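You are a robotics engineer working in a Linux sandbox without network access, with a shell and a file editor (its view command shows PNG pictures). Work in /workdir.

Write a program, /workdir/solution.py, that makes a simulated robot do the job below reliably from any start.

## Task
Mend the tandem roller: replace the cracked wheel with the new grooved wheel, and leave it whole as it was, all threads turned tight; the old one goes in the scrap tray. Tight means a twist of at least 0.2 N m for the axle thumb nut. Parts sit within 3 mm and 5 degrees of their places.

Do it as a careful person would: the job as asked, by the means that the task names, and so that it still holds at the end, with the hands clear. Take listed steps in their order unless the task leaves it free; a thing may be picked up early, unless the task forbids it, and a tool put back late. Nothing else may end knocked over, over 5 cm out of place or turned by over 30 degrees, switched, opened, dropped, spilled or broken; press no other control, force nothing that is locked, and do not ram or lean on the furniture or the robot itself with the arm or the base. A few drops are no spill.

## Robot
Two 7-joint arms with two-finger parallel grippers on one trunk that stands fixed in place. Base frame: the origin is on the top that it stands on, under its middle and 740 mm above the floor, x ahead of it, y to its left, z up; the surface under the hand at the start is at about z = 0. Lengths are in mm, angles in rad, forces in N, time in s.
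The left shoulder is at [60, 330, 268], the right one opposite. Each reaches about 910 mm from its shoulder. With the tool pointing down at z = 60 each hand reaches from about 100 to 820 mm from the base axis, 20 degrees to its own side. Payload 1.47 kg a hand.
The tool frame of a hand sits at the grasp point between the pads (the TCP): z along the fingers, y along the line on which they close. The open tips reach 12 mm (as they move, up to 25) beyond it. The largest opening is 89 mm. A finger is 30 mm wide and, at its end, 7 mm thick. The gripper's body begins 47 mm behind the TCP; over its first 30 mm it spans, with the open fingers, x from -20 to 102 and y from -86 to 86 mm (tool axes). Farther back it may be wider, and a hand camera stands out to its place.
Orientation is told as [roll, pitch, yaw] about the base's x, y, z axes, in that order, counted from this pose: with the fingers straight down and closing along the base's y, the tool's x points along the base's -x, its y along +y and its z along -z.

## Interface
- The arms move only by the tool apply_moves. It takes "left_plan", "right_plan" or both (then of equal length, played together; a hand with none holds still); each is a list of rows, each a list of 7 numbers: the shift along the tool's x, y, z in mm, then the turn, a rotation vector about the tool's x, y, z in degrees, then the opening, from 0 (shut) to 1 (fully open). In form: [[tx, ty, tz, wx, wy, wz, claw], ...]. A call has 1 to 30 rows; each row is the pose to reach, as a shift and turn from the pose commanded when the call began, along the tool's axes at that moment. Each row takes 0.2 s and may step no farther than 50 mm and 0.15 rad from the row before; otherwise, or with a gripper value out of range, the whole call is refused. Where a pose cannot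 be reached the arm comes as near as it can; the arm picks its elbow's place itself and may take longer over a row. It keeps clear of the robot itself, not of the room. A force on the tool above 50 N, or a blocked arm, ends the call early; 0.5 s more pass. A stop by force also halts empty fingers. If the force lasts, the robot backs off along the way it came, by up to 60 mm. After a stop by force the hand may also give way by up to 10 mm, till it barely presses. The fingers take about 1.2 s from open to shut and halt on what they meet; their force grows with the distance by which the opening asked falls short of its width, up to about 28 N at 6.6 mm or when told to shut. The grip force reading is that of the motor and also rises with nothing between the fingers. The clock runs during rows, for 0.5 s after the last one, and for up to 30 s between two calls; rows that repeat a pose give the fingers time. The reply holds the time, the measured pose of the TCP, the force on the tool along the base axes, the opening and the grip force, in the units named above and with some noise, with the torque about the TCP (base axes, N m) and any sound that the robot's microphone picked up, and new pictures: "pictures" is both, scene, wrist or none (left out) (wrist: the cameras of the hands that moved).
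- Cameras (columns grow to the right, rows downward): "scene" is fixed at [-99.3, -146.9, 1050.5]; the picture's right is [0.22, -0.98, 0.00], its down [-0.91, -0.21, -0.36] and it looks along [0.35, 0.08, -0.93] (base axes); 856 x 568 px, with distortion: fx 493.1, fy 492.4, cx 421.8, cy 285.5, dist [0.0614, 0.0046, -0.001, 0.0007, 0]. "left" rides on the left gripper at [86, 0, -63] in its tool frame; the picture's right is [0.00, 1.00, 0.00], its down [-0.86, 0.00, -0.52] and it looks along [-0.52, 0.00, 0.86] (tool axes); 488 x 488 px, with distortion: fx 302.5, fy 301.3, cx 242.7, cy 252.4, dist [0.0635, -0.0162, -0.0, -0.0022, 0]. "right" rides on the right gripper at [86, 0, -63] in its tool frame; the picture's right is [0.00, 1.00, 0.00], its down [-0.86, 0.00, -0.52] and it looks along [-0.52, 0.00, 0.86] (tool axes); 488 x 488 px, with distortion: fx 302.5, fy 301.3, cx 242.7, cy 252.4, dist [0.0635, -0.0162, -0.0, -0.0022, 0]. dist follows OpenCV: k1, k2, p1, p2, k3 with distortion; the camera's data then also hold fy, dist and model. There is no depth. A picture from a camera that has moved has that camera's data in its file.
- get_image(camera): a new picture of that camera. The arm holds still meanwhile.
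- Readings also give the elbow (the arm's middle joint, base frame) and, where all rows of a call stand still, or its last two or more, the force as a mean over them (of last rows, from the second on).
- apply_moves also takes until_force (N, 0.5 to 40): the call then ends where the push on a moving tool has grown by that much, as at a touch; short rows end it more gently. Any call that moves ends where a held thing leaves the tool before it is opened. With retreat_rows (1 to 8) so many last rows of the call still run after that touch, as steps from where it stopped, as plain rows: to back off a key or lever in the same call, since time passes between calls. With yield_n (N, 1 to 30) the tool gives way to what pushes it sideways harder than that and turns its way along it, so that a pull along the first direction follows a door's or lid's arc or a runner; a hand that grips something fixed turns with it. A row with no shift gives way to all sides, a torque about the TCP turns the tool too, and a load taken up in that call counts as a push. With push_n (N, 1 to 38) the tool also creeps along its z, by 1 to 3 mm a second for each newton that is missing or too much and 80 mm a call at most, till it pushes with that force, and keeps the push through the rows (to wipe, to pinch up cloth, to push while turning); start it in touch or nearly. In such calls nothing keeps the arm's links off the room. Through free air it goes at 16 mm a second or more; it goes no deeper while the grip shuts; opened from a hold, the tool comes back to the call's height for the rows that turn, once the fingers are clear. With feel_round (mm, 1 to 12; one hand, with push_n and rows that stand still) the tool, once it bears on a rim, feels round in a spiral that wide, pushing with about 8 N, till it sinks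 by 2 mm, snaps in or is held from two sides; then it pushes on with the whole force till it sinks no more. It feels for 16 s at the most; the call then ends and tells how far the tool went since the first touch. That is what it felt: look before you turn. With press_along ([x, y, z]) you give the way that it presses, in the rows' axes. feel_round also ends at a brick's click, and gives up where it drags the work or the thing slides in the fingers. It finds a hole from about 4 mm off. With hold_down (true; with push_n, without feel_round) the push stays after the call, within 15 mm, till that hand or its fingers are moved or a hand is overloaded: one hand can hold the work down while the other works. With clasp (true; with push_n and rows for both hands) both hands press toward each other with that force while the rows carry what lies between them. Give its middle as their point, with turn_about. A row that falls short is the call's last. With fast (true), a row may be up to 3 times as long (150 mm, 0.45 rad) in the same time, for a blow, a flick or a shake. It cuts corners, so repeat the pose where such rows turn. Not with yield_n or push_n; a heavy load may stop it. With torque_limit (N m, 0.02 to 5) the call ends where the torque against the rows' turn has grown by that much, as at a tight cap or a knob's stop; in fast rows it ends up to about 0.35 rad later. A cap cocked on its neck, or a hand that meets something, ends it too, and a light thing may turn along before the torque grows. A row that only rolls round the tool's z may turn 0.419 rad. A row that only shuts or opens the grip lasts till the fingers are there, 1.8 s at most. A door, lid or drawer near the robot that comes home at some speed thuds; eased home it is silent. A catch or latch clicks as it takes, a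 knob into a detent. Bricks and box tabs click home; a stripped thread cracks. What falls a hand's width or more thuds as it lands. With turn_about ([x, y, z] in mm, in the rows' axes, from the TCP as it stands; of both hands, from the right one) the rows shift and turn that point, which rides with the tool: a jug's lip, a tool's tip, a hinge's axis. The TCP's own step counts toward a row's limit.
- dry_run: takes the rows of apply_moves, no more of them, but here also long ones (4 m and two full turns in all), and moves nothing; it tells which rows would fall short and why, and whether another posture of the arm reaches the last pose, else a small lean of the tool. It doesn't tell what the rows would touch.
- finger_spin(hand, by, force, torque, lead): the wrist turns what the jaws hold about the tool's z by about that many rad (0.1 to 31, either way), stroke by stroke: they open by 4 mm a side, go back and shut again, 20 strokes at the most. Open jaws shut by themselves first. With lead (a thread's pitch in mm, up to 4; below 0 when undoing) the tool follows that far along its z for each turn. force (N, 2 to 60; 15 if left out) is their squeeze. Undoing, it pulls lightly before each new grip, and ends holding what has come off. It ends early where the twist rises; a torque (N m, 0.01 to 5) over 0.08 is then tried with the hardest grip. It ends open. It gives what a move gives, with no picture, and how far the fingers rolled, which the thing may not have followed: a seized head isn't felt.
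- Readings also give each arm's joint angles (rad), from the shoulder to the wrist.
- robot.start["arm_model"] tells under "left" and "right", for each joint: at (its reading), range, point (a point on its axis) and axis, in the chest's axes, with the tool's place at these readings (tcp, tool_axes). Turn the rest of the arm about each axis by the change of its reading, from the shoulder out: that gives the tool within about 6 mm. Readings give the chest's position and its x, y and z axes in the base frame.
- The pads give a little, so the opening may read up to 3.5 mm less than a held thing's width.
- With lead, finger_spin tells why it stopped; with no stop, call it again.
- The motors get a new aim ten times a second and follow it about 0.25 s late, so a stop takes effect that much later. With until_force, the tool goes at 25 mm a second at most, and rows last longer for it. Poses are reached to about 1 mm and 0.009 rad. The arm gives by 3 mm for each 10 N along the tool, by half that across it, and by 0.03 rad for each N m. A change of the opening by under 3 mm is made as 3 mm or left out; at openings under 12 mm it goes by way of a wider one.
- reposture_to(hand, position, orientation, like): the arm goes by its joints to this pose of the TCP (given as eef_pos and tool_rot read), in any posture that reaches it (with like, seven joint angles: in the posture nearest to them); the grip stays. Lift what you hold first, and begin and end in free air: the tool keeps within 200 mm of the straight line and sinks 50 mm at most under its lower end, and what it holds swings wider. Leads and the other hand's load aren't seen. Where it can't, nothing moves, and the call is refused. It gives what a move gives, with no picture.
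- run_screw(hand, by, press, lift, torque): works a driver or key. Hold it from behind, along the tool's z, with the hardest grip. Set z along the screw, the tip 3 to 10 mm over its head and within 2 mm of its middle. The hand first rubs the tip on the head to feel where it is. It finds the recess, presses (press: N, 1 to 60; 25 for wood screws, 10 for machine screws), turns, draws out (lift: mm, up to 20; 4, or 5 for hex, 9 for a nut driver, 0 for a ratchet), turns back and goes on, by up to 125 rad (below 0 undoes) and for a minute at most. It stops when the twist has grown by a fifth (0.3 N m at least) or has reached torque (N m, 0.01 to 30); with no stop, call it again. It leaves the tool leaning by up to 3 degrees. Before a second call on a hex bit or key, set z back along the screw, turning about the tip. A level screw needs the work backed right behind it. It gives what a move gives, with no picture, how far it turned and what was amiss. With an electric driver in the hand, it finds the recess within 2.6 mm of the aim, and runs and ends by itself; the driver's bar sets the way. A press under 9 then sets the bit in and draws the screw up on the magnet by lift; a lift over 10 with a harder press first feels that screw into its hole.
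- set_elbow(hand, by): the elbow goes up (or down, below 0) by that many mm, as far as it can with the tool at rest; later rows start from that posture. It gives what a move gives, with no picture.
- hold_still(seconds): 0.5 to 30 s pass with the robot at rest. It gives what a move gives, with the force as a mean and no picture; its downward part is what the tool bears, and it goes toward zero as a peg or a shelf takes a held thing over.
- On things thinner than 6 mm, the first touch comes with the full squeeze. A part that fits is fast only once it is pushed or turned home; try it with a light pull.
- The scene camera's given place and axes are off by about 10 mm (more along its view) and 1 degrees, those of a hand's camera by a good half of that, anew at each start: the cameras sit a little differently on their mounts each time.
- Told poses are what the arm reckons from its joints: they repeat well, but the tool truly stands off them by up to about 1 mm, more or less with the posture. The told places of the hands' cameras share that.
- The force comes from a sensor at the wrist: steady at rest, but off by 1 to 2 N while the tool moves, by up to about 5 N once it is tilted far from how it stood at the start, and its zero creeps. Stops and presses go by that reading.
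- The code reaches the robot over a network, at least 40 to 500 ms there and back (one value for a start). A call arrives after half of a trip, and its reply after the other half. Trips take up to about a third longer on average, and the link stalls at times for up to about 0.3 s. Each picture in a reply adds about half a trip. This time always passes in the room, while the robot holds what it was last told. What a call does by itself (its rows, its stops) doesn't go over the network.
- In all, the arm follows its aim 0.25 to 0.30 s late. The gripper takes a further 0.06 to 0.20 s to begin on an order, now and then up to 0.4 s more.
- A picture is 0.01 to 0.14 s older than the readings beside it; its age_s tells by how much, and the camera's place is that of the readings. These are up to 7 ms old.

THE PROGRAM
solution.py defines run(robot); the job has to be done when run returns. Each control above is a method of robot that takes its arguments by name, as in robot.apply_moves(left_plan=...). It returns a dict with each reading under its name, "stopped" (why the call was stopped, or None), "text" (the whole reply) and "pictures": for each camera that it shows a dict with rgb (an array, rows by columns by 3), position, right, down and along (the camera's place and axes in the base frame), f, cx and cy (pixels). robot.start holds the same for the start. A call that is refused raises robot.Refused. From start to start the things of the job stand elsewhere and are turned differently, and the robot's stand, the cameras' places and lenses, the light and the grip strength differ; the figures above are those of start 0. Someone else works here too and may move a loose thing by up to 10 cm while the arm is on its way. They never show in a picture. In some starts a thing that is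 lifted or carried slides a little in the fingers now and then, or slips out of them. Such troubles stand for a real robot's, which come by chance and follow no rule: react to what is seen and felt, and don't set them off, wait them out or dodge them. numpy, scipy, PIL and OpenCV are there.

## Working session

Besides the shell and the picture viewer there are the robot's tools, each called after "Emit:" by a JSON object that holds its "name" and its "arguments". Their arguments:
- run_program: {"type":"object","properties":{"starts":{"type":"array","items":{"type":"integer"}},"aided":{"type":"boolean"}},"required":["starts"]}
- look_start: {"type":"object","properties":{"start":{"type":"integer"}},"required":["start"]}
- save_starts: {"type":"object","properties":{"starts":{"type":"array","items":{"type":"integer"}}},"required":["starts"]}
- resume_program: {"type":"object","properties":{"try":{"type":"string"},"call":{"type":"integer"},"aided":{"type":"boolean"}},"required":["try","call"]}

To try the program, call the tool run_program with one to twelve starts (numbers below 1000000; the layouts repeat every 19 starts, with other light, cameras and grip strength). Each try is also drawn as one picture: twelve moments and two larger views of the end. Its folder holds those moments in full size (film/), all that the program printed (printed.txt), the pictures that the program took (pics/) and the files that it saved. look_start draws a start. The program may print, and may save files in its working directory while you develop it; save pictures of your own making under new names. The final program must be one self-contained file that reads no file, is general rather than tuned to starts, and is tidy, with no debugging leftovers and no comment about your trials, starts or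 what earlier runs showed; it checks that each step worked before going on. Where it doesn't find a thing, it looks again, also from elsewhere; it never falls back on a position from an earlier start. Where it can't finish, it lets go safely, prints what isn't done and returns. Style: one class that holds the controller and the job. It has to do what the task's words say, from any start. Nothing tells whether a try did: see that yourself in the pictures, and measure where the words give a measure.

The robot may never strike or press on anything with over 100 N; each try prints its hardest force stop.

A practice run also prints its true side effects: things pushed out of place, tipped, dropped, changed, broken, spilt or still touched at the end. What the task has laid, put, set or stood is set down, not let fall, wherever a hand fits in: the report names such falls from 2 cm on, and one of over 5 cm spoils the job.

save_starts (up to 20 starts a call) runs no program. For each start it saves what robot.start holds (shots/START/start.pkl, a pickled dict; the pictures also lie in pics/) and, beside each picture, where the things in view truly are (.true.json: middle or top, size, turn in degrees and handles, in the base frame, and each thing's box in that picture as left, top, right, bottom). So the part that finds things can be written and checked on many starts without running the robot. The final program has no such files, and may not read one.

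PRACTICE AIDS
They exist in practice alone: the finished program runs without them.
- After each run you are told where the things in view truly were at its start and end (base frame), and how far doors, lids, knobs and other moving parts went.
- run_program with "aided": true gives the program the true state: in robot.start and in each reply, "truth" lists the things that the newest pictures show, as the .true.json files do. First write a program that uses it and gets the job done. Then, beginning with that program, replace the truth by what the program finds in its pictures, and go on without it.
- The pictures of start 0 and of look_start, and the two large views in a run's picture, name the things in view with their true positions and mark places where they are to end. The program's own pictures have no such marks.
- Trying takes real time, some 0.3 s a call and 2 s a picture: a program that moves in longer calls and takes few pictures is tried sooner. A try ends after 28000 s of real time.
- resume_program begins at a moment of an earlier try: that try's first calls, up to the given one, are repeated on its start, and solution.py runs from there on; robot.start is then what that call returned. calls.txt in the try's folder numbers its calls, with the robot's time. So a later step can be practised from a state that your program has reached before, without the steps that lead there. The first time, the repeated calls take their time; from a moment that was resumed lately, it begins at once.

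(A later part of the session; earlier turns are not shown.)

```bash
cd /workdir && cat src/e_job.py
```

```text
    # ------------------------------------------------------------------ finding things

    def panorama(self):
        """Pictures all round from where the hand is."""
        views = []
        for roll in (140, 70, 0, -70, -140):
            self.roll(roll - self.roll_at(self.here()))
            views.append(self.look())
        return views

    def survey(self):
        """Find the roller, the leaflet, the tray and the new wheel, and choose the arm."""
        views = [self.view('scene', self.robot.start['pictures']['scene'])]
        for self.hand in HANDS:
            self.get_ready()
        bench = self.grid(pose(400, 0), 720, 6)
        for shift in ((0, 0), (-140, 110), (90, 150)):
            views.append(self.look('scene'))
            for self.hand, inward in zip(HANDS, (-1, 1)):
                self.travel(pose(shift[0], inward * shift[1]) @ self.home())
                views += self.panorama()
                self.travel(self.home())
            found = [self.agreed([self.roller_sightings(view, bench) for view in views]),
                     self.agreed([self.sightings(view, TRAY, self.grid(pose(400, 0), 720, 12), 10)
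                                  for view in views]),
                     self.agreed([self.sightings(view, NEW_WHEEL, bench, 6) for view in views])]
            if all(found):
                break
        else:
            raise RuntimeError('the roller, the tray or the new wheel is nowhere to be seen')
        self.overview = views
        self.roller, self.tray, wheel = (places[0] for places in found)
        self.leaflet = self.find_leaflet(views)
        self.parts = [SimpleNamespace(name='new wheel', shape=NEW_WHEEL, pose=wheel, place='bench')]

        def effort(hand):
            lean = sum(abs(self.least_lean(self.roller @ pose(x), hand)) for x in (-50, 50))
            return lean, self.polar(self.roller, hand)[0]
        self.main_hand, self.hand = sorted(HANDS, key=effort)
        self.use(self.main_hand)

    def measure_roller(self):
        """Look at the nuts from all round: that places the studs and the camera on its hand."""
        self.opening[self.hand] = 75
        bearing = self.polar(self.roller)[1]
        views = []
        for roll, high, aside in ((140, 0, 0), (105, 1, 25), (70, 0, -15), (35, 1, -25), (0, 0, 0),
                                  (-35, 1, 25), (-70, 0, 15), (-105, 1, -25), (-140, 0, 0)):
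            for z in (190, 150, 118) if high else (118,):
                goal = pose(*self.roller[:2, 3], z, bearing + roll) @ pose(-10, aside)
                if self.clearance(goal, 75) >= 14 and self.can_reach(goal):
                    self.travel(goal)
                    views.append(self.look())
                    break
        for spread in (8, 1.5):
            self.calibrate(views, spread)
        self.roller = max((self.roller, self.roller @ pose(yaw=180)), key=lambda frame: sum(
            self.outline_match(view, COVER, frame @ pose(0, COVER_Y, COVER_Z), 3, 'bench')[0]
            for view in views))
        self.leaflet = self.find_leaflet(self.overview + views[1::2])

    def calibrate(self, views, spread):
        marks = []
        for view in views:
            roller, _ = self.refine(
                lambda poses: sum(self.outline_match(view, NUT, poses @ pose(x, 0, NUT_Z), margin)
                                  for x in (-STUD_X, STUD_X) for margin in (3, 9)),
                self.roller, [spread, spread, 0, 0, 0, spread / 2])
            for x in (-STUD_X, STUD_X):
                nut, match = self.sharpen(view, NUT, roller @ pose(x, 0, NUT_Z), [1, 1, 0, 0, 0, 0])
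                if match > 0.5:
                    marks.append((view, x, self.project(view, raised(nut, NUT.height)[:3, 3])))
        if len(marks) < 5:
            raise RuntimeError('the nuts of the roller cannot be made out')

        def misses(guess):
            roller = self.roller @ pose(*guess[6:8], NUT_Z + NUT.height, guess[8])
            pixels = [self.project(view, (roller @ pose(x))[:3, 3], motion(guess[:6])) - pixel
                      for view, x, pixel in marks]
            return np.append(np.ravel(pixels) / 0.5, guess[:6] / [5, 5, 10, 0.6, 0.6, 0.6])
        best = least_squares(misses, np.zeros(9), loss='soft_l1', f_scale=1.5)
        self.note('calibrate', len(marks), best.x, np.std(best.fun[:-6]) * 0.5)
        self.mount[self.hand] = motion(best.x[:6])
        self.roller = self.roller @ pose(*best.x[6:8], 0, best.x[8])

    def hand_poses(self, frame, height, yaws=None, lean_too=False):
        """Hand poses this high over a place: upright where the arm allows, else leaning."""
        bearing = self.polar(frame)[1]
        least = self.least_lean(frame)
        any_yaw = bearing + np.array(sorted(range(-135, 136, 15), key=abs))
        groups = []
        if abs(least) < 3:
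            groups.append([pose(*raised(frame, height)[:3, 3], yaw)
                           for yaw in (any_yaw if yaws is None else yaws)])
        if lean_too:
            side = 1 if self.polar(frame)[0] > np.mean(REACH) else -1
            for extra in (3, 7, 12, 18):
                upright = [pose(*frame[:3, 3], yaw) for yaw in ([bearing] if yaws is None else yaws)]
                groups.append([self.outward(place, least + side * extra) @ pose(z=height)
                               for place in upright])
        return groups

    def choose(self, groups, opening, but=None, back=60, least_room=1):
        """The roomiest pose of the first group that has one which the arm can get down to."""
        for group in groups:
            rooms = [self.clearance(goal, opening, but) for goal in group]
            for index in np.argsort(np.negative(rooms), kind='stable'):
                goal = group[index]
                if rooms[index] >= least_room and self.can_reach(
                        goal @ pose(z=back), raised(goal, min(back, 45)), goal):
                    return goal
        return None

    def recognise(self, view, shape, near, radius, others=()):
        """The pose of a loose thing in a close picture, or None."""
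        step = 8 if len(shape.yaws) > 1 else 4
        found = self.sightings(view, shape, self.grid(near, radius, step, near[2, 3]), step)
        for _, frame in found:
            if all(apart(frame, other) > 15 for other in others):
                turn = 3 if len(shape.yaws) > 1 else 0
                frame, match = self.sharpen(view, shape, frame, [4, 4, 0, 0, 0, turn], 'bench')
                self.note('recognise', shape.colour, frame, match)
                if match > 0.55:
                    return frame
        return None

    def search(self, shape, near, others=()):
        """Look for a loose thing from ever higher up, round where it was last."""
        self.opening[self.hand] = 0 if self.load else FULL_OPENING
        for height, rolls in ((210, (0, 100, -100)), (380, (0, 110, -110))):
            for roll in rolls:
                radius, bearing = self.polar(near)
                spot = pose(*self.shoulder[self.hand], 0, bearing) @ pose(np.clip(radius, 260, 640))
                goal = self.choose([[pose(*spot[:2, 3], height + up, bearing + roll)]
                                    for up in (0, -50, 120)], FULL_OPENING, back=0, least_room=14)
                if goal is not None:
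                    self.travel(goal)
                    frame = self.recognise(self.look(), shape, near, 1.2 * height, others)
                    if frame is not None:
                        return frame
        raise RuntimeError('it is nowhere to be seen')

    def find_cracked_wheel(self):
        """The x of the stud whose wheel is the browned one."""
        yaw = yaw_of(self.roller)
        for turn in (-90, 90, -45, 45, 135, -135):
            goal = self.choose([[pose(*self.roller[:2, 3], 112, yaw + turn)]], 60, back=0)
            if goal is not None:
                self.travel(goal)
                view = self.look()
                tops = self.roller @ pose([-STUD_X, STUD_X], 0, WHEEL_Z + OLD_WHEEL.height)
                brown, white = (self.sample(view, colour, tops, circle(19)[0]).mean(1)
                                for colour in ('brown', 'white'))
                self.note('wheels', brown, white)
                worn = brown - white
                if abs(worn[0] - worn[1]) > 0.6:
                    return (-STUD_X, STUD_X)[np.argmax(worn)]
        raise RuntimeError('it is not clear which wheel is cracked')

    # ------------------------------------------------------------------ taking and laying

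    def grasp_yaws(self, shape, frame, on_roller):
        """The hand's yaws for a part: across the cover, and along the roller for what is in it."""
        if shape is COVER:
            yaws = yaw_of(frame) + np.array([0, 180])
            return sorted(yaws, key=lambda yaw: abs(wrap(yaw - self.polar(frame)[1])))
        if on_roller and shape is not NUT:
            return yaw_of(self.roller) + np.array([-90, 90, -80, -100, 80, 100])
        return None

    def hand_for(self, frame, wanted):
        if abs(self.least_lean(frame, wanted)) <= 15:
            return wanted
        return min(HANDS, key=lambda hand: abs(self.least_lean(frame, hand)))

    def approach(self, part):
        """Hover over a part and see just where it is; give the hand's pose for the grasp."""
        shape, on_roller = part.shape, part.place == 'roller'
        others = [other.pose for other in self.parts if other.shape is shape and other is not part]
        for _ in range(5):
            if part.place == 'lost':
                part.pose, part.place = self.search(shape, part.pose, others), 'bench'
            groups = self.hand_poses(part.pose, shape.grasp,
                                     self.grasp_yaws(shape, part.pose, on_roller), not on_roller)
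            for spare in (13,) if on_roller else (22, 10):
                self.opening[self.hand] = shape.width + spare
                goal = self.choose(groups, shape.width + spare, part)
                if goal is not None:
                    break
            else:
                raise RuntimeError('the hand cannot get at it')
            self.travel(goal @ pose(z=60))
            view = self.look()
            if on_roller:
                turn = 0.5 if shape is COVER else 0
                seen, match = self.sharpen(view, shape, part.pose, [1, 1, 0, 0, 0, turn])
                self.note('on roller', shape.colour, seen, match)
                if match < 0.4 or apart(seen, part.pose) > 5:
                    raise RuntimeError('it is not in its place on the roller')
            else:
                seen = self.recognise(view, shape, part.pose, 130, others)
            if seen is None:
                part.place = 'lost'
                continue
            turn = (yaw_of(seen) - yaw_of(part.pose) + 90) % 180 - 90 if shape is COVER else 0
            expected, part.pose = part.pose, pose(*seen[:3, 3], yaw_of(part.pose) + turn)
            if apart(part.pose, expected) < 15 and abs(turn) < 8:
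                return part.pose @ inv(expected) @ goal
        raise RuntimeError('it is not found at rest')

    def close_on(self, part):
        self.jaws(0)
        if abs(self.reading('width') - part.shape.width) > 4.5:
            raise RuntimeError('the fingers did not close on it')

    def take(self, part):
        """Pick a part up from where it is; a nut on its stud is undone first."""
        goal = self.approach(part)
        self.settle(raised(goal, part.shape.height + 8))
        if self.feel(goal, 6, step=4):
            raise RuntimeError('the fingers met something on the way down')
        self.settle(goal)
        if part.shape is NUT and part.place == 'roller':
            self.undo(part)
        else:
            self.close_on(part)
        if part.shape is not COVER:
            part.pose = pose(*part.pose[:3, 3], yaw_of(self.here()))
        self.load, self.grip = part, inv(self.here()) @ part.pose
        self.grip[1, 3] = 0
        place, part.place = part.place, 'hand'
        rise = STUD_TOP + 8 - part.pose[2, 3] if place == 'roller' else 20
        self.note('hold', part)
        if self.feel(raised(self.here(), rise), 9, step=3):
            self.feel(part.pose @ inv(self.grip), 5)
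            self.let_go(part, place)
            raise RuntimeError('it does not lift freely')
        self.note('hold', part)

    def let_go(self, part, place, spare=12):
        part.place, self.load = place, None
        self.jaws(part.shape.width + spare)
        self.follow(self.line(raised(self.here(), 45)))

    def fetch(self, part, hand):
        """Get a part squarely into this hand, by way of the bench if it lies too far off."""
        for _ in range(3):
            if self.load is None:
                self.use(self.main_hand if part.place == 'roller' else self.hand_for(part.pose, hand))
                self.take(part)
            if self.hand == hand and norm(yaw_and_lean(self.grip)[1]) < 2.5:
                return
            self.park(part, hand)
        raise RuntimeError('it cannot be brought within reach')

    def bench_places(self, part, hands):
        """Free places on the bench that these hands reach, those nearest to the roller first."""
        step, half = 5, 100
        x, y = (np.mgrid[-half:half + 1, -half:half + 1] * step + self.roller[:2, 3, None, None])
        cells = pose(x.ravel(), y.ravel())
        bare = np.max([self.sample(view, 'bench', cells, np.zeros((1, 3))) for view in self.overview], 0)
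        bare = cv2.medianBlur(np.uint8(bare.reshape(x.shape) > 0.5), 3)
        room = step * cv2.distanceTransform(np.pad(bare, 1), cv2.DIST_L2, 5)[1:-1, 1:-1]
        places = self.grid(self.roller, 400, 20)
        if part.shape is COVER:
            places = np.concatenate([places @ pose(yaw=yaw_of(self.roller) + turn) for turn in (0, 90)])
        spots = placed(places, np.outer((-60, 0, 60) if part.shape is COVER else (0,), (1, 0, 0)))
        index = np.rint((spots[..., :2] - self.roller[:2, 3]) / step).astype(int) + half
        good = room[index[..., 0], index[..., 1]].min(1) > 55
        for hand in hands:
            radius = norm(places[:, :2, 3] - self.shoulder[hand], axis=1)
            good &= (radius > REACH[0] + 50) & (radius < REACH[1] - 50)
        for other in self.parts:
            if other is not part and other.place == 'bench':
                good &= norm(spots[..., :2] - other.pose[:2, 3], axis=-1).min(1) > 75
        places = places[good]
        return places[np.argsort(apart(places, self.roller) + 0.3 * apart(places, self.here()))]

    def lay(self, part, goal, place, spare=12):
        """Lower the part in the hand until it rests, and let go."""
        self.travel(raised(goal, 45))
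        self.feel(raised(goal, 12), 4, step=4)
        if not self.feel(raised(goal, -10), 4) or self.here()[2, 3] > goal[2, 3] + 11:
            raise RuntimeError('it does not come to rest where it should')
        rest = self.here() @ self.grip
        part.pose = pose(*rest[:2, 3], TRAY_FLOOR if place == 'tray' else 0, yaw_of(rest))
        self.let_go(part, place, spare)

    def park(self, part, for_hand=None):
        """Set the part in the hand down on a free place on the bench."""
        opening = part.shape.width + 22
        tried = []
        for place in self.bench_places(part, {self.hand, for_hand or self.hand}):
            if any(apart(place, other) < 35 for other in tried):
                continue
            yaws = (0, 180) if part.shape is COVER else range(0, 360, 30)
            goals = [place @ pose(yaw=yaw) @ inv(self.grip) for yaw in yaws]
            goals = [goal for goal in goals if abs(self.roll_at(goal)) < 120
                     and self.clearance(goal, opening) >= 25]
            goals.sort(key=lambda goal: abs(self.roll_at(goal) - self.roll_at(self.here())))
            goal = self.choose([goals[:3]], opening, back=45)
            if goal is not None:
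                return self.lay(part, goal, 'bench')
            if goals:
                tried.append(place)
        raise RuntimeError('there is no free place on the bench')

    def view_tray(self):
        """Hover over the tray and see where it stands now."""
        for _ in range(4):
            goal = self.choose(self.hand_poses(self.tray, 128, lean_too=True)
                               + self.hand_poses(self.tray, 105), self.opening[self.hand], back=0)
            if goal is None:
                raise RuntimeError('the hand cannot get over the tray')
            self.travel(goal)
            view = self.look()
            seen = self.recognise(view, TRAY, self.tray, 130)
            expected, self.tray = self.tray, self.search(TRAY, self.tray) if seen is None else seen
            if seen is not None and apart(seen, expected) < 25:
                return view
        raise RuntimeError('the tray is not found at rest')

    def scrap(self, wheel):
        """Lay the wheel in the hand into the tray and see that it lies there."""
        self.view_tray()
        yaws = yaw_of(self.tray) + np.array([90, -90, 0, 180])
        inward = pose(*self.shoulder[self.hand])
        places = sorted(self.tray @ pose([0, -12, 12], 0, TRAY_FLOOR), key=lambda place: (
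            round(abs(self.least_lean(place))), apart(place, self.tray), apart(place, inward)))
        groups = [[goal @ pose(*-self.grip[:2, 3]) for goal in group] for place in places[:2]
                  for group in self.hand_poses(place, -self.grip[2, 3], yaws, lean_too=True)]
        groups = [[raised(goal, TRAY_FLOOR - placed(goal, self.hull(48))[:, 2].min()) for goal in group]
                  for group in groups]
        goal = self.choose(groups, wheel.shape.width + 8, back=45, least_room=4)
        if goal is None:
            raise RuntimeError('the hand cannot get into the tray')
        self.lay(wheel, goal, 'tray', spare=8)
        self.check_scrapped(wheel)

    def check_scrapped(self, wheel):
        view = self.view_tray()
        found = self.sightings(view, OLD_WHEEL, self.grid(self.tray, 50, 4, TRAY_FLOOR), 4, None)
        self.note('scrapped', found[:1])
        if not found or found[0][0] < 0.4:
            wheel.place = 'lost'
            raise RuntimeError('it does not lie in the tray')
        wheel.pose = found[0][1]

    # ------------------------------------------------------------------ threads

    def roll_range(self, nut):
        """How far the hand can roll either way where it is."""
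        start, now = self.here(), self.roll_at(self.here())
        ends = []
        for way in (-1, 1):
            turns = way * np.arange(0, WRIST_LIMIT - way * now + 1, 10.0)
            poses = start @ pose(yaw=turns)
            blocked = self.overlap(poses, NUT.width + 13, 14, nut) > 0
            short = self.first_short(poses)
            count = min(np.argmax(blocked) if blocked.any() else len(turns),
                        len(turns) if short is None else short - 1)
            ends.append(now + turns[max(count - 1, 0)])
        if ends[1] - ends[0] < 50:
            raise RuntimeError('the hand has no room to turn')
        return ends

    def regrip(self, nut, roll):
        """Open, roll back and take the nut again, squarely on its axis."""
        if self.opening[self.hand] == 0:
            self.jaws(NUT.width + 11)
        self.roll(roll - self.roll_at(self.here()))
        self.settle(pose(*raised(nut.pose, NUT.grasp)[:3, 3], yaw_of(self.here())))
        self.close_on(nut)

    def stroke(self, nut, to_roll, **options):
        """Turn the nut, following its thread; tell whether the turn was stopped."""
        before = self.roll_at(self.here())
        stopped = self.roll(to_roll - before, PITCH * (to_roll - before) / 360, **options)
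        climb = PITCH * (self.roll_at(self.here()) - before) / 360
        nut.pose[2, 3] = np.clip(nut.pose[2, 3] + climb, NUT_Z, THREAD_START)
        nut.turns += abs(climb) / PITCH
        return stopped

    def undo(self, nut):
        """Turn a nut until a light pull lifts it; it ends in the fingers."""
        low, high = self.roll_range(nut)
        nut.turns = 0
        while nut.turns < 12:
            self.regrip(nut, low)
            if self.stroke(nut, high):
                raise RuntimeError('the hand met something while it turned the nut')
            start = self.here()
            if nut.pose[2, 3] > THREAD_START - 0.3 and not self.feel(raised(start, 6), 4, step=1):
                nut.pose = raised(nut.pose, self.here()[2, 3] - start[2, 3])
                return
        raise RuntimeError('the nut does not come off')

    def tighten(self, nut):
        """Run a nut down from the start of its thread, and turn it tight."""
        low, high = self.roll_range(nut)
        nut.turns = 0
        if self.roll_at(self.here()) < low + 30:
            self.regrip(nut, high)
        while not self.stroke(nut, low, torque_limit=0.15,
                              step=23.5 if nut.pose[2, 3] > NUT_Z + 1.2 else 11):
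            if nut.turns > THREAD_START - NUT_Z + 3:
                raise RuntimeError('the nut does not get tight')
            self.regrip(nut, high)
        self.note('ran down', nut.turns)
        if nut.turns < THREAD_START - NUT_Z - 1.5:
            raise RuntimeError('the nut jams on its thread')
        self.jaws(NUT.width + 11)
        slack = self.reading('ft_torque')[2]
        self.regrip(nut, min(high, max(self.roll_at(self.here()), low + 130)))
        twist = 0
        for count in range(26):
            self.roll(-5)
            twist = max(twist, self.reading('ft_torque')[2] - slack)
            if twist > 1.45 * TIGHT or (count > 14 and twist > 1.2 * TIGHT):
                break
        self.note('twist', twist, count)
        if twist < 1.1 * TIGHT:
            raise RuntimeError('the nut is not tight enough')
        nut.pose[2, 3] = NUT_Z

    # ------------------------------------------------------------------ putting on the studs

    def see_grip(self):
        """Measure how the part lies in the fingers."""
        shape, expected = self.load.shape, self.here() @ self.grip
        view = self.look()
        seen, match = self.sharpen(view, shape, expected, [1.5, 0.7, 0, 0, 0, 0])
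        self.note('grip', steps_of(inv(expected) @ seen), match)
        return inv(self.here()) @ seen

    def mount_part(self, part):
        """Put the part in the hand over its stud or studs, down to its seat."""
        seat = part.seat if part.shape is not NUT else pose(*part.seat[:2, 3], THREAD_START)
        yaws = self.grasp_yaws(part.shape, seat, True)
        if part.shape is COVER:
            yaws = [yaw_of(seat) - yaw_of(self.grip)]
        over = STUD_TOP + 10 - seat[2, 3]
        part.place = 'roller'
        goal = self.choose(self.hand_poses(seat, part.shape.grasp, yaws), part.shape.width + 12,
                           part, back=over)
        part.place = 'hand'
        if goal is None:
            raise RuntimeError('the hand cannot get to its seat')
        self.travel(raised(goal, over))
        self.grip = self.see_grip()
        goal = goal @ pose(*-self.grip[:3, 3] - [0, 0, part.shape.grasp])
        self.settle(raised(goal, over - 5))
        for _ in range(3):
            self.feel(raised(self.here(), goal[2, 3] - 5 - self.here()[2, 3]), 6, step=2.5)
            gap = self.here()[2, 3] - goal[2, 3]
            self.note('gap', gap)
            if gap < 2.5:
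                break
            self.play([self.here()] * 10, push_n=8, feel_round=4)
        else:
            self.follow(self.line(raised(goal, over)))
            self.park(part)
            raise RuntimeError('it does not go down to its seat')
        part.pose = seat.copy()
        if part.shape is NUT:
            part.place, self.load = 'roller', None
            self.tighten(part)
        self.let_go(part, 'roller')

    # ------------------------------------------------------------------ the job

    def back_off(self):
        """After a mishap, free the hand and lift it clear."""
        if self.load is None and self.opening[self.hand] == 0:
            self.jaws(min(self.reading('width') + 12, FULL_OPENING))
        if self.here()[2, 3] < 90:
            self.feel(raised(self.here(), 90 - self.here()[2, 3]), 15, step=4)

    def transfer(self, part, deliver, hand=None):
        """Bring a part from wherever it is to where it belongs, with a few tries."""
        for tries_left in reversed(range(6)):
            try:
                self.fetch(part, hand or self.main_hand)
                return deliver(part)
            except RuntimeError as trouble:
                self.note('TROUBLE', part.name, str(trouble))
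                if not tries_left:
                    raise RuntimeError(f'{part.name}: {trouble}') from trouble
                try:
                    self.back_off()
                except RuntimeError:
                    continue

    def roller_part(self, name, shape, x, y, z):
        seat = self.roller @ pose(x, y, z)
        self.parts.append(SimpleNamespace(name=name, shape=shape, seat=seat, pose=seat.copy(),
                                          place='roller'))
        return self.parts[-1]

    def mend(self):
        self.survey()
        self.measure_roller()
        new_wheel = self.parts[0]
        cover = self.roller_part('cover', COVER, 0, COVER_Y, COVER_Z)
        nuts = [self.roller_part('thumb nut', NUT, x, 0, NUT_Z) for x in (-STUD_X, STUD_X)]
        for part in nuts + [cover]:
            self.transfer(part, self.park)
        x = self.find_cracked_wheel()
        spacer = self.roller_part('spacer', SPACER, x, 0, SPACER_Z)
        old_wheel = self.roller_part('cracked wheel', OLD_WHEEL, x, 0, WHEEL_Z)
        new_wheel.seat = old_wheel.seat
        self.transfer(spacer, self.park)
        self.transfer(old_wheel, self.scrap, self.hand_for(self.tray, self.main_hand)
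                      if abs(self.least_lean(self.tray)) > 30 else self.main_hand)
        for part in [new_wheel, spacer, cover] + nuts:
            self.transfer(part, self.mount_part)
        self.travel(raised(self.here(), 60))

    def note(self, *things):
        pass
```

```bash
cd /workdir && cat dev/hook.py dev/drive.py dev/lg.sh dev/data.py dev/v3.py dev/show.py
```

```text
# ---- development harness
import pickle as _pickle, time as _time, traceback as _tb
class Tap:
    def __init__(s, robot):
        s._r=robot; s.start=robot.start; s.Refused=robot.Refused; s.n=0; s.f=open('log.txt','w'); s.meta=[]; s.ctl=None; s.truth={}; s.clock=0; s.lasttruth=robot.start.get('truth')
    def log(s,*a):
        print(s.n,round(s.clock,1),*a,file=s.f,flush=True)
    def where(s):
        import sys
        f=sys._getframe(2); out=[]
        while f:
            if f.f_code.co_name not in ('command','play','call','<genexpr>','<listcomp>','run','<lambda>','wrapped') and f.f_globals is globals(): out.append(f.f_code.co_name)
            f=f.f_back
        return '<'.join(out[:4])
    def __getattr__(s,name):
        def call(**kw):
            w=s.where()
            try: rep=getattr(s._r,name)(**kw)
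            except s._r.Refused as e:
                s.log('REFUSED',name,w,str(e)[:300]); raise
            s.n+=1; h=s.ctl.hand if s.ctl else 'left'
            if 'clock' in rep: s.clock=rep['clock']
            if rep.get('truth'): s.lasttruth=rep['truth']
            extra=[l[:330] for l in rep['text'].split('\n') if not l.startswith(('left_','right_','chest','clock','left joints','right joints'))]
            if name=='get_image':
                c=kw['camera']; p=rep['pictures'][c]
                s.meta.append(dict(n=s.n,camera=c,where=w,position=np.array(p['position']),hand=s.ctl.here(),truth=rep.get('truth'),opening=s.ctl.opening[h],load=s.ctl.load.name if s.ctl.load else None,mount={k:v.copy() for k,v in s.ctl.mount.items()}))
                s.log('pic',c,w)
            elif name=='dry_run': s.log('dry',w,*[e[:200] for e in extra if 'short' in e])
            else:
                s.ctl.state=rep; fr=s.ctl.here(); y,l=yaw_and_lean(fr)
                s.log(name[:6],w,h[0],rep[h+'_eef_pos'],'yaw %.1f lean %.1f'%(y,norm(l)),'F',rep[h+'_force'],'Tz',rep[h+'_ft_torque'][2],'w',rep[h+'_width'],'g',rep[h+'_grasp_force'],'q',np.round(rep[h+'_joint angles'],1).tolist(),*extra)
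            return rep
        return call
    def done(s):
        _pickle.dump(s.meta,open('meta.pkl','wb')); s.f.close()
def _fmt(x):
    if isinstance(x,np.ndarray):
        if x.shape==(4,4): return '<%.1f %.1f %.1f y%.1f l%.1f>'%(*x[:3,3],yaw_of(x),norm(yaw_and_lean(x)[1]))
        return str(np.round(x,2).tolist())
    if isinstance(x,(float,np.floating)): return '%.2f'%x
    if isinstance(x,(list,tuple)): return '['+', '.join(_fmt(y) for y in x)+']'
    if isinstance(x,SimpleNamespace): return getattr(x,'name','?')
    return str(x)
class Dev(RollerMender):
    def note(s,*a):
        if a[0]=='hold':
            s.look(); s.robot.meta[-1]['grip']=s.grip.copy()
        s.robot.log('##',*[_fmt(x) for x in a])
        if a[0]=='TROUBLE': s.robot.troubles.append(f'{s.robot.n}:{a[1]}:{a[2][:50]}')
        if a[0]=='twist': s.robot.troubles.append('tw%.2f'%a[1])
        if a[0] in('recognise','on roller','grip','hold') and s.robot.lasttruth:
            p=s.here()[:2,3]; T=[t for t in s.robot.lasttruth if 'centre' in t and t['name'] not in('leaflet','tandem roller carriage') and norm(np.array(t['centre'][:2])-p)<45]
            s.robot.log('   truth',*[f"{t['name'][:7]}{t['centre']}y{t['yaw']}t{t['tilt']}" for t in T])
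    def see_grip(s):
        g=s.grip.copy(); out=RollerMender.see_grip(s); s.robot.meta[-1]['grip']=g; return out
def run(robot):
    t=Tap(robot); t.troubles=[]; m=Dev(t); t.ctl=m
    try: m.mend(); print('DONE',end=' ')
    except Exception as e: t.log(_tb.format_exc()); print('FAIL',repr(e)[:200],end=' ')
    print(*t.troubles); t.done()
#!/bin/bash
# lg.sh RUN FROM TO
awk -v a=$2 -v b=$3 '$1+0>=a && $1+0<=b' /workdir/runs/$1/log.txt | sed -e 's/<transfer.* \([lr] \[\)/ \1/; s/<fetch//; s/first_short<//; s/hand would fall short: row/SHORT/' | cut -c1-${4:-210}
import glob,json,pickle,cv2,numpy as np
def load(run):
    """list of meta dicts with 'picture'"""
    meta=pickle.load(open(f'{run}/meta.pkl','rb')); js=sorted(glob.glob(f'{run}/pics/*.json')); js=[(f,json.load(open(f))) for f in js if '.true' not in f and '/000_' not in f]
    i=0
    for m in meta:
        while i<len(js) and not (js[i][0].endswith(m['camera']+'.json') and np.allclose(js[i][1].get('position',m['position']),m['position'],atol=.06)): i+=1
        m['file']=js[i][0][:-5]+'.png'; m['cam']=js[i][1]; i+=1
    return meta
def picture(m):
    p={k:(np.array(v) if isinstance(v,list) else v) for k,v in m['cam'].items()}; p['rgb']=cv2.imread(m['file'])[:,:,::-1].copy(); return p
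import sys; sys.path.insert(0,'/workdir/dev')
from v2 import *; from show import draw; from mont import mont
SH={'thumb nut':NUT,'cover':COVER,'spacer':SPACER,'new wheel':NEW_WHEEL,'cracked wheel':OLD_WHEEL}
TN={'thumb nut':'axle thumb nut','cover':'carriage cover','spacer':'spacer collar','new wheel':'grooved wheel','cracked wheel':'cracked wheel'}
A=[];L=[]
for run in sys.argv[1:]:
    s=int(run.split('start')[1]); m=new(s); print(run)
    for x in load(run):
        if 'grip' not in x or not x['load']: continue
        m.mount=x['mount']; p=picture(x); v=m.view(x['camera'],p); sh=SH[x['load']]; e=x['hand']@x['grip']
        f,q=m.sharpen(v,sh,e,[1.5,.7,0,0,0,0]); g,q2=m.sharpen(v,sh,e,[3,.7,3,0,6,0])
        T=[t for t in x['truth'] or [] if t['name']==TN[x['load']]]; T=sorted(T,key=lambda t:norm(np.array(t['centre'])-e[:3,3]))[:1]
        tt=[(np.round((inv(e)@np.append(t['centre'],1))[:3]-[0,0,sh.height/2],1).tolist(),t['tilt']) for t in T]
        print(x['n'],x['load'][:6],x['where'][5:13],_fmt(steps_of(inv(e)@f)[:2]),'%.2f %.2f'%(q,m.rim_match(v,sh,f[None])[0]),'|',_fmt(steps_of(inv(e)@g)[[0,1,2,4]]),'%.2f %.2f'%(q2,m.rim_match(v,sh,g[None])[0]),'| true',tt)
        if 'see_grip' in x['where']: A.append(draw(m,v,p['rgb'],sh,f,pad=1.3)[0]); L.append(f"{s} {x['n']}")
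if A: mont(A,'v/a.png',5,None,L)
import cv2,numpy as np
def draw(m,view,rgb,shape,frame,layer=None,size=330,pad=1.5):
    from solution import placed
    px=m.project(view,placed(frame,shape.points)); c=(px.min(0)+px.max(0))/2; r=max(px.max(0)-px.min(0))/2*pad; k=size/(2*r)
    A=np.float32([[k,0,size/2-k*c[0]],[0,k,size/2-k*c[1]]])
    im=cv2.warpAffine(rgb[:,:,::-1].copy(),A,(size,size),flags=cv2.INTER_CUBIC)
    im=(255*(im/255.)**.7).astype('u1')
    for p in m.project(view,placed(frame,np.vstack([shape.rims,shape.points[:len(shape.points)//2:2]]))): cv2.circle(im,tuple(int(v) for v in (p-c)*k+size/2),1,(255,0,255),-1)
    ly=cv2.warpAffine(np.dstack([view.layers['bench']*.6,view.layers[layer or shape.colour],view.layers[layer or shape.colour]]).astype('f4'),A,(size,size))
    return im,(ly*255).astype('u1')
```

```bash
cd /workdir && sed -i 's/^from v2 import \*; from show/from v2 import *; from solution import _fmt; from show/' dev/v3.py && cat dev/v2.py && python3 dev/v3.py runs/013_start1 runs/013_start6 runs/013_start0
```

```text
import sys; sys.path.insert(0,'/workdir/dev'); sys.path.insert(0,'/workdir')
from data import *
from solution import *
from solution import _fmt
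import pickle,time
class Off(RollerMender):
    def note(s,*a): print('  ##',*[_fmt(x) for x in a])
def new(s=0):
    return Off(SimpleNamespace(start=pickle.load(open(f'/workdir/shots/{s%19}/start.pkl','rb'))))
if __name__=='__main__':
  import v1
  for run in sys.argv[1:]:
    s=int(run.split('start')[1]); meta=load(run); m=new(s); t=v1.truth(s); print(run)
    k=[i for i,x in enumerate(meta) if x['camera']=='scene'][1]
    views=[m.view(x['camera'],picture(x)) for x in meta[11:k]]; m.hand=meta[11]['camera']
    m.roller=t['roller']@pose(8,-10,0,3); t0=time.time()
    for sp in (8,1.5,1.5): m.calibrate(views,sp)
    print(v1.err(m.roller,t['roller']),time.time()-t0)
    print([sum(m.outline_match(view, COVER, f @ pose(0, COVER_Y, COVER_Z), 3, 'bench')[0] for view in views) for f in (m.roller,m.roller@pose(yaw=180))])
    for x in meta[k+1:]:
        v=m.view(x['camera'],picture(x))
        if apart(x['hand'],t['wheel'])<30: f=m.recognise(v,NEW_WHEEL,t['wheel']@pose(20,20),130); print('wheel',v1.err(f,t['wheel']))
        else: f=m.recognise(v,TRAY,t['tray']@pose(20,20),130); print('tray',v1.err(f,t['tray']))
runs/013_start1
116 thumb  note<tak [-0.49, 1.06] 0.88 0.60 | [-4.93, 0.75, -2.05, 5.27] 0.87 0.57 | true [([-0.2, -0.5, 0.5], 1)]
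118 thumb  note<tak [-0.83, 0.84] 0.88 0.60 | [-0.46, 0.85, 0.22, -0.08] 0.89 0.59 | true [([-0.8, -0.6, 0.5], 0)]
177 thumb  note<tak [-0.28, 0.74] 0.88 0.62 | [-3.71, 0.51, -2.56, 1.82] 0.84 0.63 | true [([-1.0, -1.2, 0.5], 0)]
179 thumb  note<tak [-0.24, 0.76] 0.89 0.60 | [-5.15, 0.53, -3.4, 3.72] 0.87 0.62 | true [([-1.0, -1.2, 0.2], 0)]
193 cover note<tak [-0.43, 0.52] 0.78 0.54 | [-0.49, 0.47, 0.1, -0.15] 0.79 0.56 | true [([-2.4, 0.2, 0.8], 0)]
195 cover note<tak [0.38, 0.38] 0.83 0.61 | [0.38, 0.38, -0.1, -0.09] 0.83 0.61 | true [([-2.4, 0.2, 0.7], 0)]
214 spacer note<tak [0.57, 0.37] 0.82 0.48 | [1.45, 0.41, 0.48, -2.4] 0.84 0.47 | true [([0.6, -0.9, 0.5], 0)]
216 spacer note<tak [0.4, 0.66] 0.96 0.52 | [-3.39, 0.73, -3.23, 22.45] 0.97 0.43 | true [([0.0, -1.0, 0.1], 0)]
233 cracke note<tak [0.1, 0.51] 0.69 0.42 | [-1.46, 0.5, -1.23, 1.12] 0.67 0.42 | true [([0.4, -1.1, 0.0], 0)]
235 cracke note<tak [0.89, 0.82] 0.66 0.48 | [-0.62, 0.62, -1.28, 0.62] 0.68 0.48 | true [([1.0, -1.2, 0.1], 0)]
256 new wh note<tak [0.08, -0.62] 0.63 0.50 | [-3.27, -1.06, -2.46, 2.32] 0.66 0.50 | true [([-0.8, 1.0, -0.0], 0)]
258 new wh note<tak [-0.22, -0.59] 0.68 0.47 | [-4.97, -1.07, -3.53, 3.34] 0.74 0.45 | true [([-0.2, 0.9, 0.5], 0)]
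261 new wh see_grip [-0.5, 0.44] 0.79 0.44 | [-5.7, 0.05, -3.75, 4.46] 0.90 0.40 | true [([-0.9, -1.5, -0.2], 1)]
278 spacer note<tak [0.76, -0.49] 0.56 0.58 | [-3.89, -0.68, -4.04, -0.85] 0.61 0.60 | true [([1.2, 0.6, 0.5], 0)]
280 spacer note<tak [0.02, -0.95] 0.55 0.54 | [-5.17, -1.13, -4.28, 5.51] 0.57 0.54 | true [([1.2, -0.1, -0.1], 0)]
283 spacer see_grip [0.79, 0.48] 0.95 0.51 | [-4.11, 0.28, -3.46, 30.48] 0.97 0.43 | true [([0.4, -0.8, 0.2], 0)]
297 cover note<tak [0.13, 0.53] 0.88 0.58 | [1.07, 0.64, -0.56, -0.18] 0.87 0.61 | true [([-1.6, 0.0, -0.3], 0)]
299 cover note<tak [0.07, 0.59] 0.88 0.62 | [1.01, 0.58, -0.49, -0.1] 0.90 0.63 | true [([-0.9, -0.5, -0.1], 0)]
302 cover see_grip [0.14, 0.47] 0.86 0.60 | [0.28, 0.5, -0.43, -0.27] 0.86 0.60 | true [([-1.6, 0.5, 0.0], 1)]
316 thumb  note<tak [-0.19, -0.56] 0.82 0.72 | [-5.64, -0.81, -4.2, 0.94] 0.91 0.76 | true [([-0.9, 1.4, 0.0], 0)]
318 thumb  note<tak [-0.08, -0.94] 0.83 0.69 | [-4.08, -1.09, -3.26, -0.27] 0.88 0.75 | true [([-1.0, 1.5, -0.2], 0)]
321 thumb  see_grip [-0.85, -0.53] 0.72 0.59 | [-6.72, -0.92, -4.59, 0.01] 0.92 0.67 | true [([-0.3, 0.9, 0.3], 0)]
401 thumb  note<tak [-0.47, -0.76] 0.83 0.70 | [-3.41, -0.7, -2.46, -0.77] 0.87 0.75 | true [([-0.4, 1.1, -0.0], 0)]
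403 thumb  note<tak [-1.14, -0.68] 0.83 0.70 | [-2.85, -0.64, -1.59, -1.02] 0.87 0.74 | true [([-1.3, 0.6, 0.6], 0)]
406 thumb  see_grip [-1.45, -0.85] 0.85 0.60 | [-6.76, -1.2, -4.23, -0.11] 0.89 0.66 | true [([0.0, 0.2, 0.6], 1)]
runs/013_start6
125 thumb  note<tak [-0.05, 0.06] 0.71 0.73 | [-5.42, 0.11, -3.94, 1.57] 0.83 0.76 | true [([0.6, 0.0, -0.0], 0)]
127 thumb  note<tak [-0.09, -0.23] 0.68 0.73 | [-4.49, -0.21, -3.23, 1.24] 0.81 0.76 | true [([1.0, -0.8, -0.0], 0)]
191 thumb  note<tak [-1.46, -0.23] 0.80 0.69 | [-5.41, -0.19, -3.05, 0.11] 0.92 0.72 | true [([-0.1, -0.7, 1.2], 0)]
193 thumb  note<tak [-1.94, -0.03] 0.73 0.70 | [-6.12, 0.02, -3.2, 0.34] 0.88 0.72 | true [([0.4, -0.4, 1.0], 0)]
209 cover note<tak [0.17, -0.35] 0.86 0.61 | [-1.0, -0.33, -0.62, -0.01] 0.85 0.60 | true [([-1.1, 0.2, 0.8], 0)]
211 cover note<tak [0.52, 0.11] 0.85 0.56 | [-0.62, 0.13, -0.66, -0.15] 0.87 0.54 | true [([-0.8, 0.4, 0.6], 0)]
232 spacer note<tak [-0.02, -0.14] 0.82 0.45 | [-1.86, -0.15, -1.55, 1.08] 0.82 0.45 | true [([-0.6, -0.1, 0.5], 0)]
234 spacer note<tak [0.39, 0.28] 0.88 0.53 | [-5.79, 0.36, -5.15, 19.84] 0.97 0.39 | true [([-0.5, -0.1, -0.5], 0)]
252 cracke note<tak [-0.19, 0.77] 0.68 0.35 | [-1.37, 0.1, -1.42, 2.15] 0.66 0.38 | true [([-0.6, 0.1, -0.0], 1)]
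254 cracke note<tak [-0.06, 0.53] 0.73 0.42 | [0.19, 0.47, 0.28, 0.3] 0.74 0.43 | true [([0.1, -0.2, 0.2], 1)]
278 new wh note<tak [0.21, -0.61] 0.58 0.50 | [-3.59, -0.21, -2.7, 2.98] 0.62 0.49 | true [([-0.4, 0.6, -0.0], 0)]
280 new wh note<tak [0.67, -0.58] 0.58 0.48 | [-5.39, -0.3, -4.11, 4.65] 0.65 0.44 | true [([-0.1, 0.2, 0.3], 0)]
283 new wh see_grip [0.19, -0.19] 0.72 0.48 | [-7.73, -0.76, -5.59, 6.5] 0.92 0.37 | true [([-0.6, -0.5, 0.0], 0)]
303 spacer note<tak [0.23, -0.73] 0.73 0.55 | [-5.23, -0.63, -4.69, -1.67] 0.68 0.58 | true [([-0.3, 0.5, 0.5], 0)]
305 spacer note<tak [-0.35, -0.57] 0.67 0.54 | [-6.5, -0.59, -2.77, 41.03] 0.81 0.45 | true [([-0.6, 0.0, 0.6], 0)]
308 spacer see_grip [-0.48, 0.35] 0.90 0.51 | [-4.9, 0.44, -2.73, 32.14] 0.98 0.43 | true [([-1.0, 0.2, 0.5], 0)]
322 cover note<tak [0.34, -0.42] 0.89 0.54 | [-1.05, -0.42, -1.14, 0.03] 0.88 0.55 | true [([-0.9, -0.1, -0.3], 0)]
324 cover note<tak [-0.03, -0.18] 0.86 0.58 | [-1.3, -0.16, -0.91, -0.02] 0.87 0.57 | true [([-0.8, 0.9, -0.5], 0)]
327 cover see_grip [0.06, -0.15] 0.89 0.54 | [-1.16, -0.06, -0.87, -0.13] 0.90 0.53 | true [([-1.6, 0.8, 0.1], 0)]
343 thumb  note<tak [-0.22, -0.3] 0.83 0.57 | [-7.13, -0.15, -5.01, 0.26] 0.89 0.65 | true [([0.0, 0.2, -0.0], 0)]
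345 thumb  note<tak [0.31, -0.21] 0.85 0.56 | [-7.09, 0.02, -5.45, -0.16] 0.90 0.65 | true [([-0.8, 0.6, 0.1], 0)]
348 thumb  see_grip [0.2, -0.23] 0.84 0.55 | [-6.59, -0.31, -3.86, 5.86] 0.86 0.56 | true [([-0.4, 0.9, -0.3], 0)]
419 thumb  note<tak [-0.23, -0.29] 0.84 0.69 | [-5.46, -0.33, -3.89, 0.55] 0.86 0.74 | true [([-0.3, 0.1, -0.0], 0)]
421 thumb  note<tak [-0.31, -0.21] 0.91 0.67 | [-5.24, -0.23, -3.77, 0.3] 0.92 0.72 | true [([-0.0, -0.3, 0.3], 0)]
424 thumb  see_grip [-0.08, -0.15] 0.86 0.55 | [-7.95, -0.07, -5.59, 1.42] 0.87 0.62 | true [([0.0, 0.1, 0.3], 0)]
runs/013_start0
111 thumb  note<tak [0.6, -0.29] 0.91 0.59 | [-4.35, -0.4, -3.37, 4.55] 0.88 0.62 | true [([-0.1, 0.3, 0.6], 0)]
113 thumb  note<tak [0.5, -0.24] 0.87 0.57 | [-5.33, -0.57, -4.81, 0.55] 0.90 0.64 | true [([-0.6, 0.1, 0.1], 0)]
179 thumb  note<tak [0.62, 0.69] 0.90 0.58 | [-4.57, -0.07, -4.49, -0.7] 0.89 0.64 | true [([-0.7, 0.1, 0.0], 0)]
181 thumb  note<tak [0.47, 0.48] 0.87 0.57 | [-5.37, -0.27, -4.95, 0.01] 0.90 0.63 | true [([-0.4, 0.2, 0.7], 0)]
196 cover note<tak [-0.72, -0.09] 0.83 0.56 | [-0.74, -0.09, 0.01, -0.12] 0.83 0.56 | true [([-0.2, -0.4, 0.8], 0)]
198 cover note<tak [-0.2, 0.3] 0.86 0.57 | [-0.17, 0.31, 0.09, -0.01] 0.86 0.58 | true [([1.1, -0.0, 0.4], 0)]
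216 spacer note<tak [-0.23, -0.93] 0.82 0.51 | [1.46, -0.86, 1.59, -1.15] 0.84 0.50 | true [([-0.6, 0.1, 0.5], 0)]
218 spacer note<tak [-0.34, -1.01] 0.96 0.51 | [-5.93, -1.46, -5.21, 3.81] 1.00 0.49 | true [([0.1, 0.4, 0.6], 0)]
236 cracke note<tak [-0.35, -1.05] 0.69 0.38 | [-6.48, -1.38, -2.28, 32.73] 0.79 0.28 | true [([-0.7, 0.2, -0.0], 0)]
```

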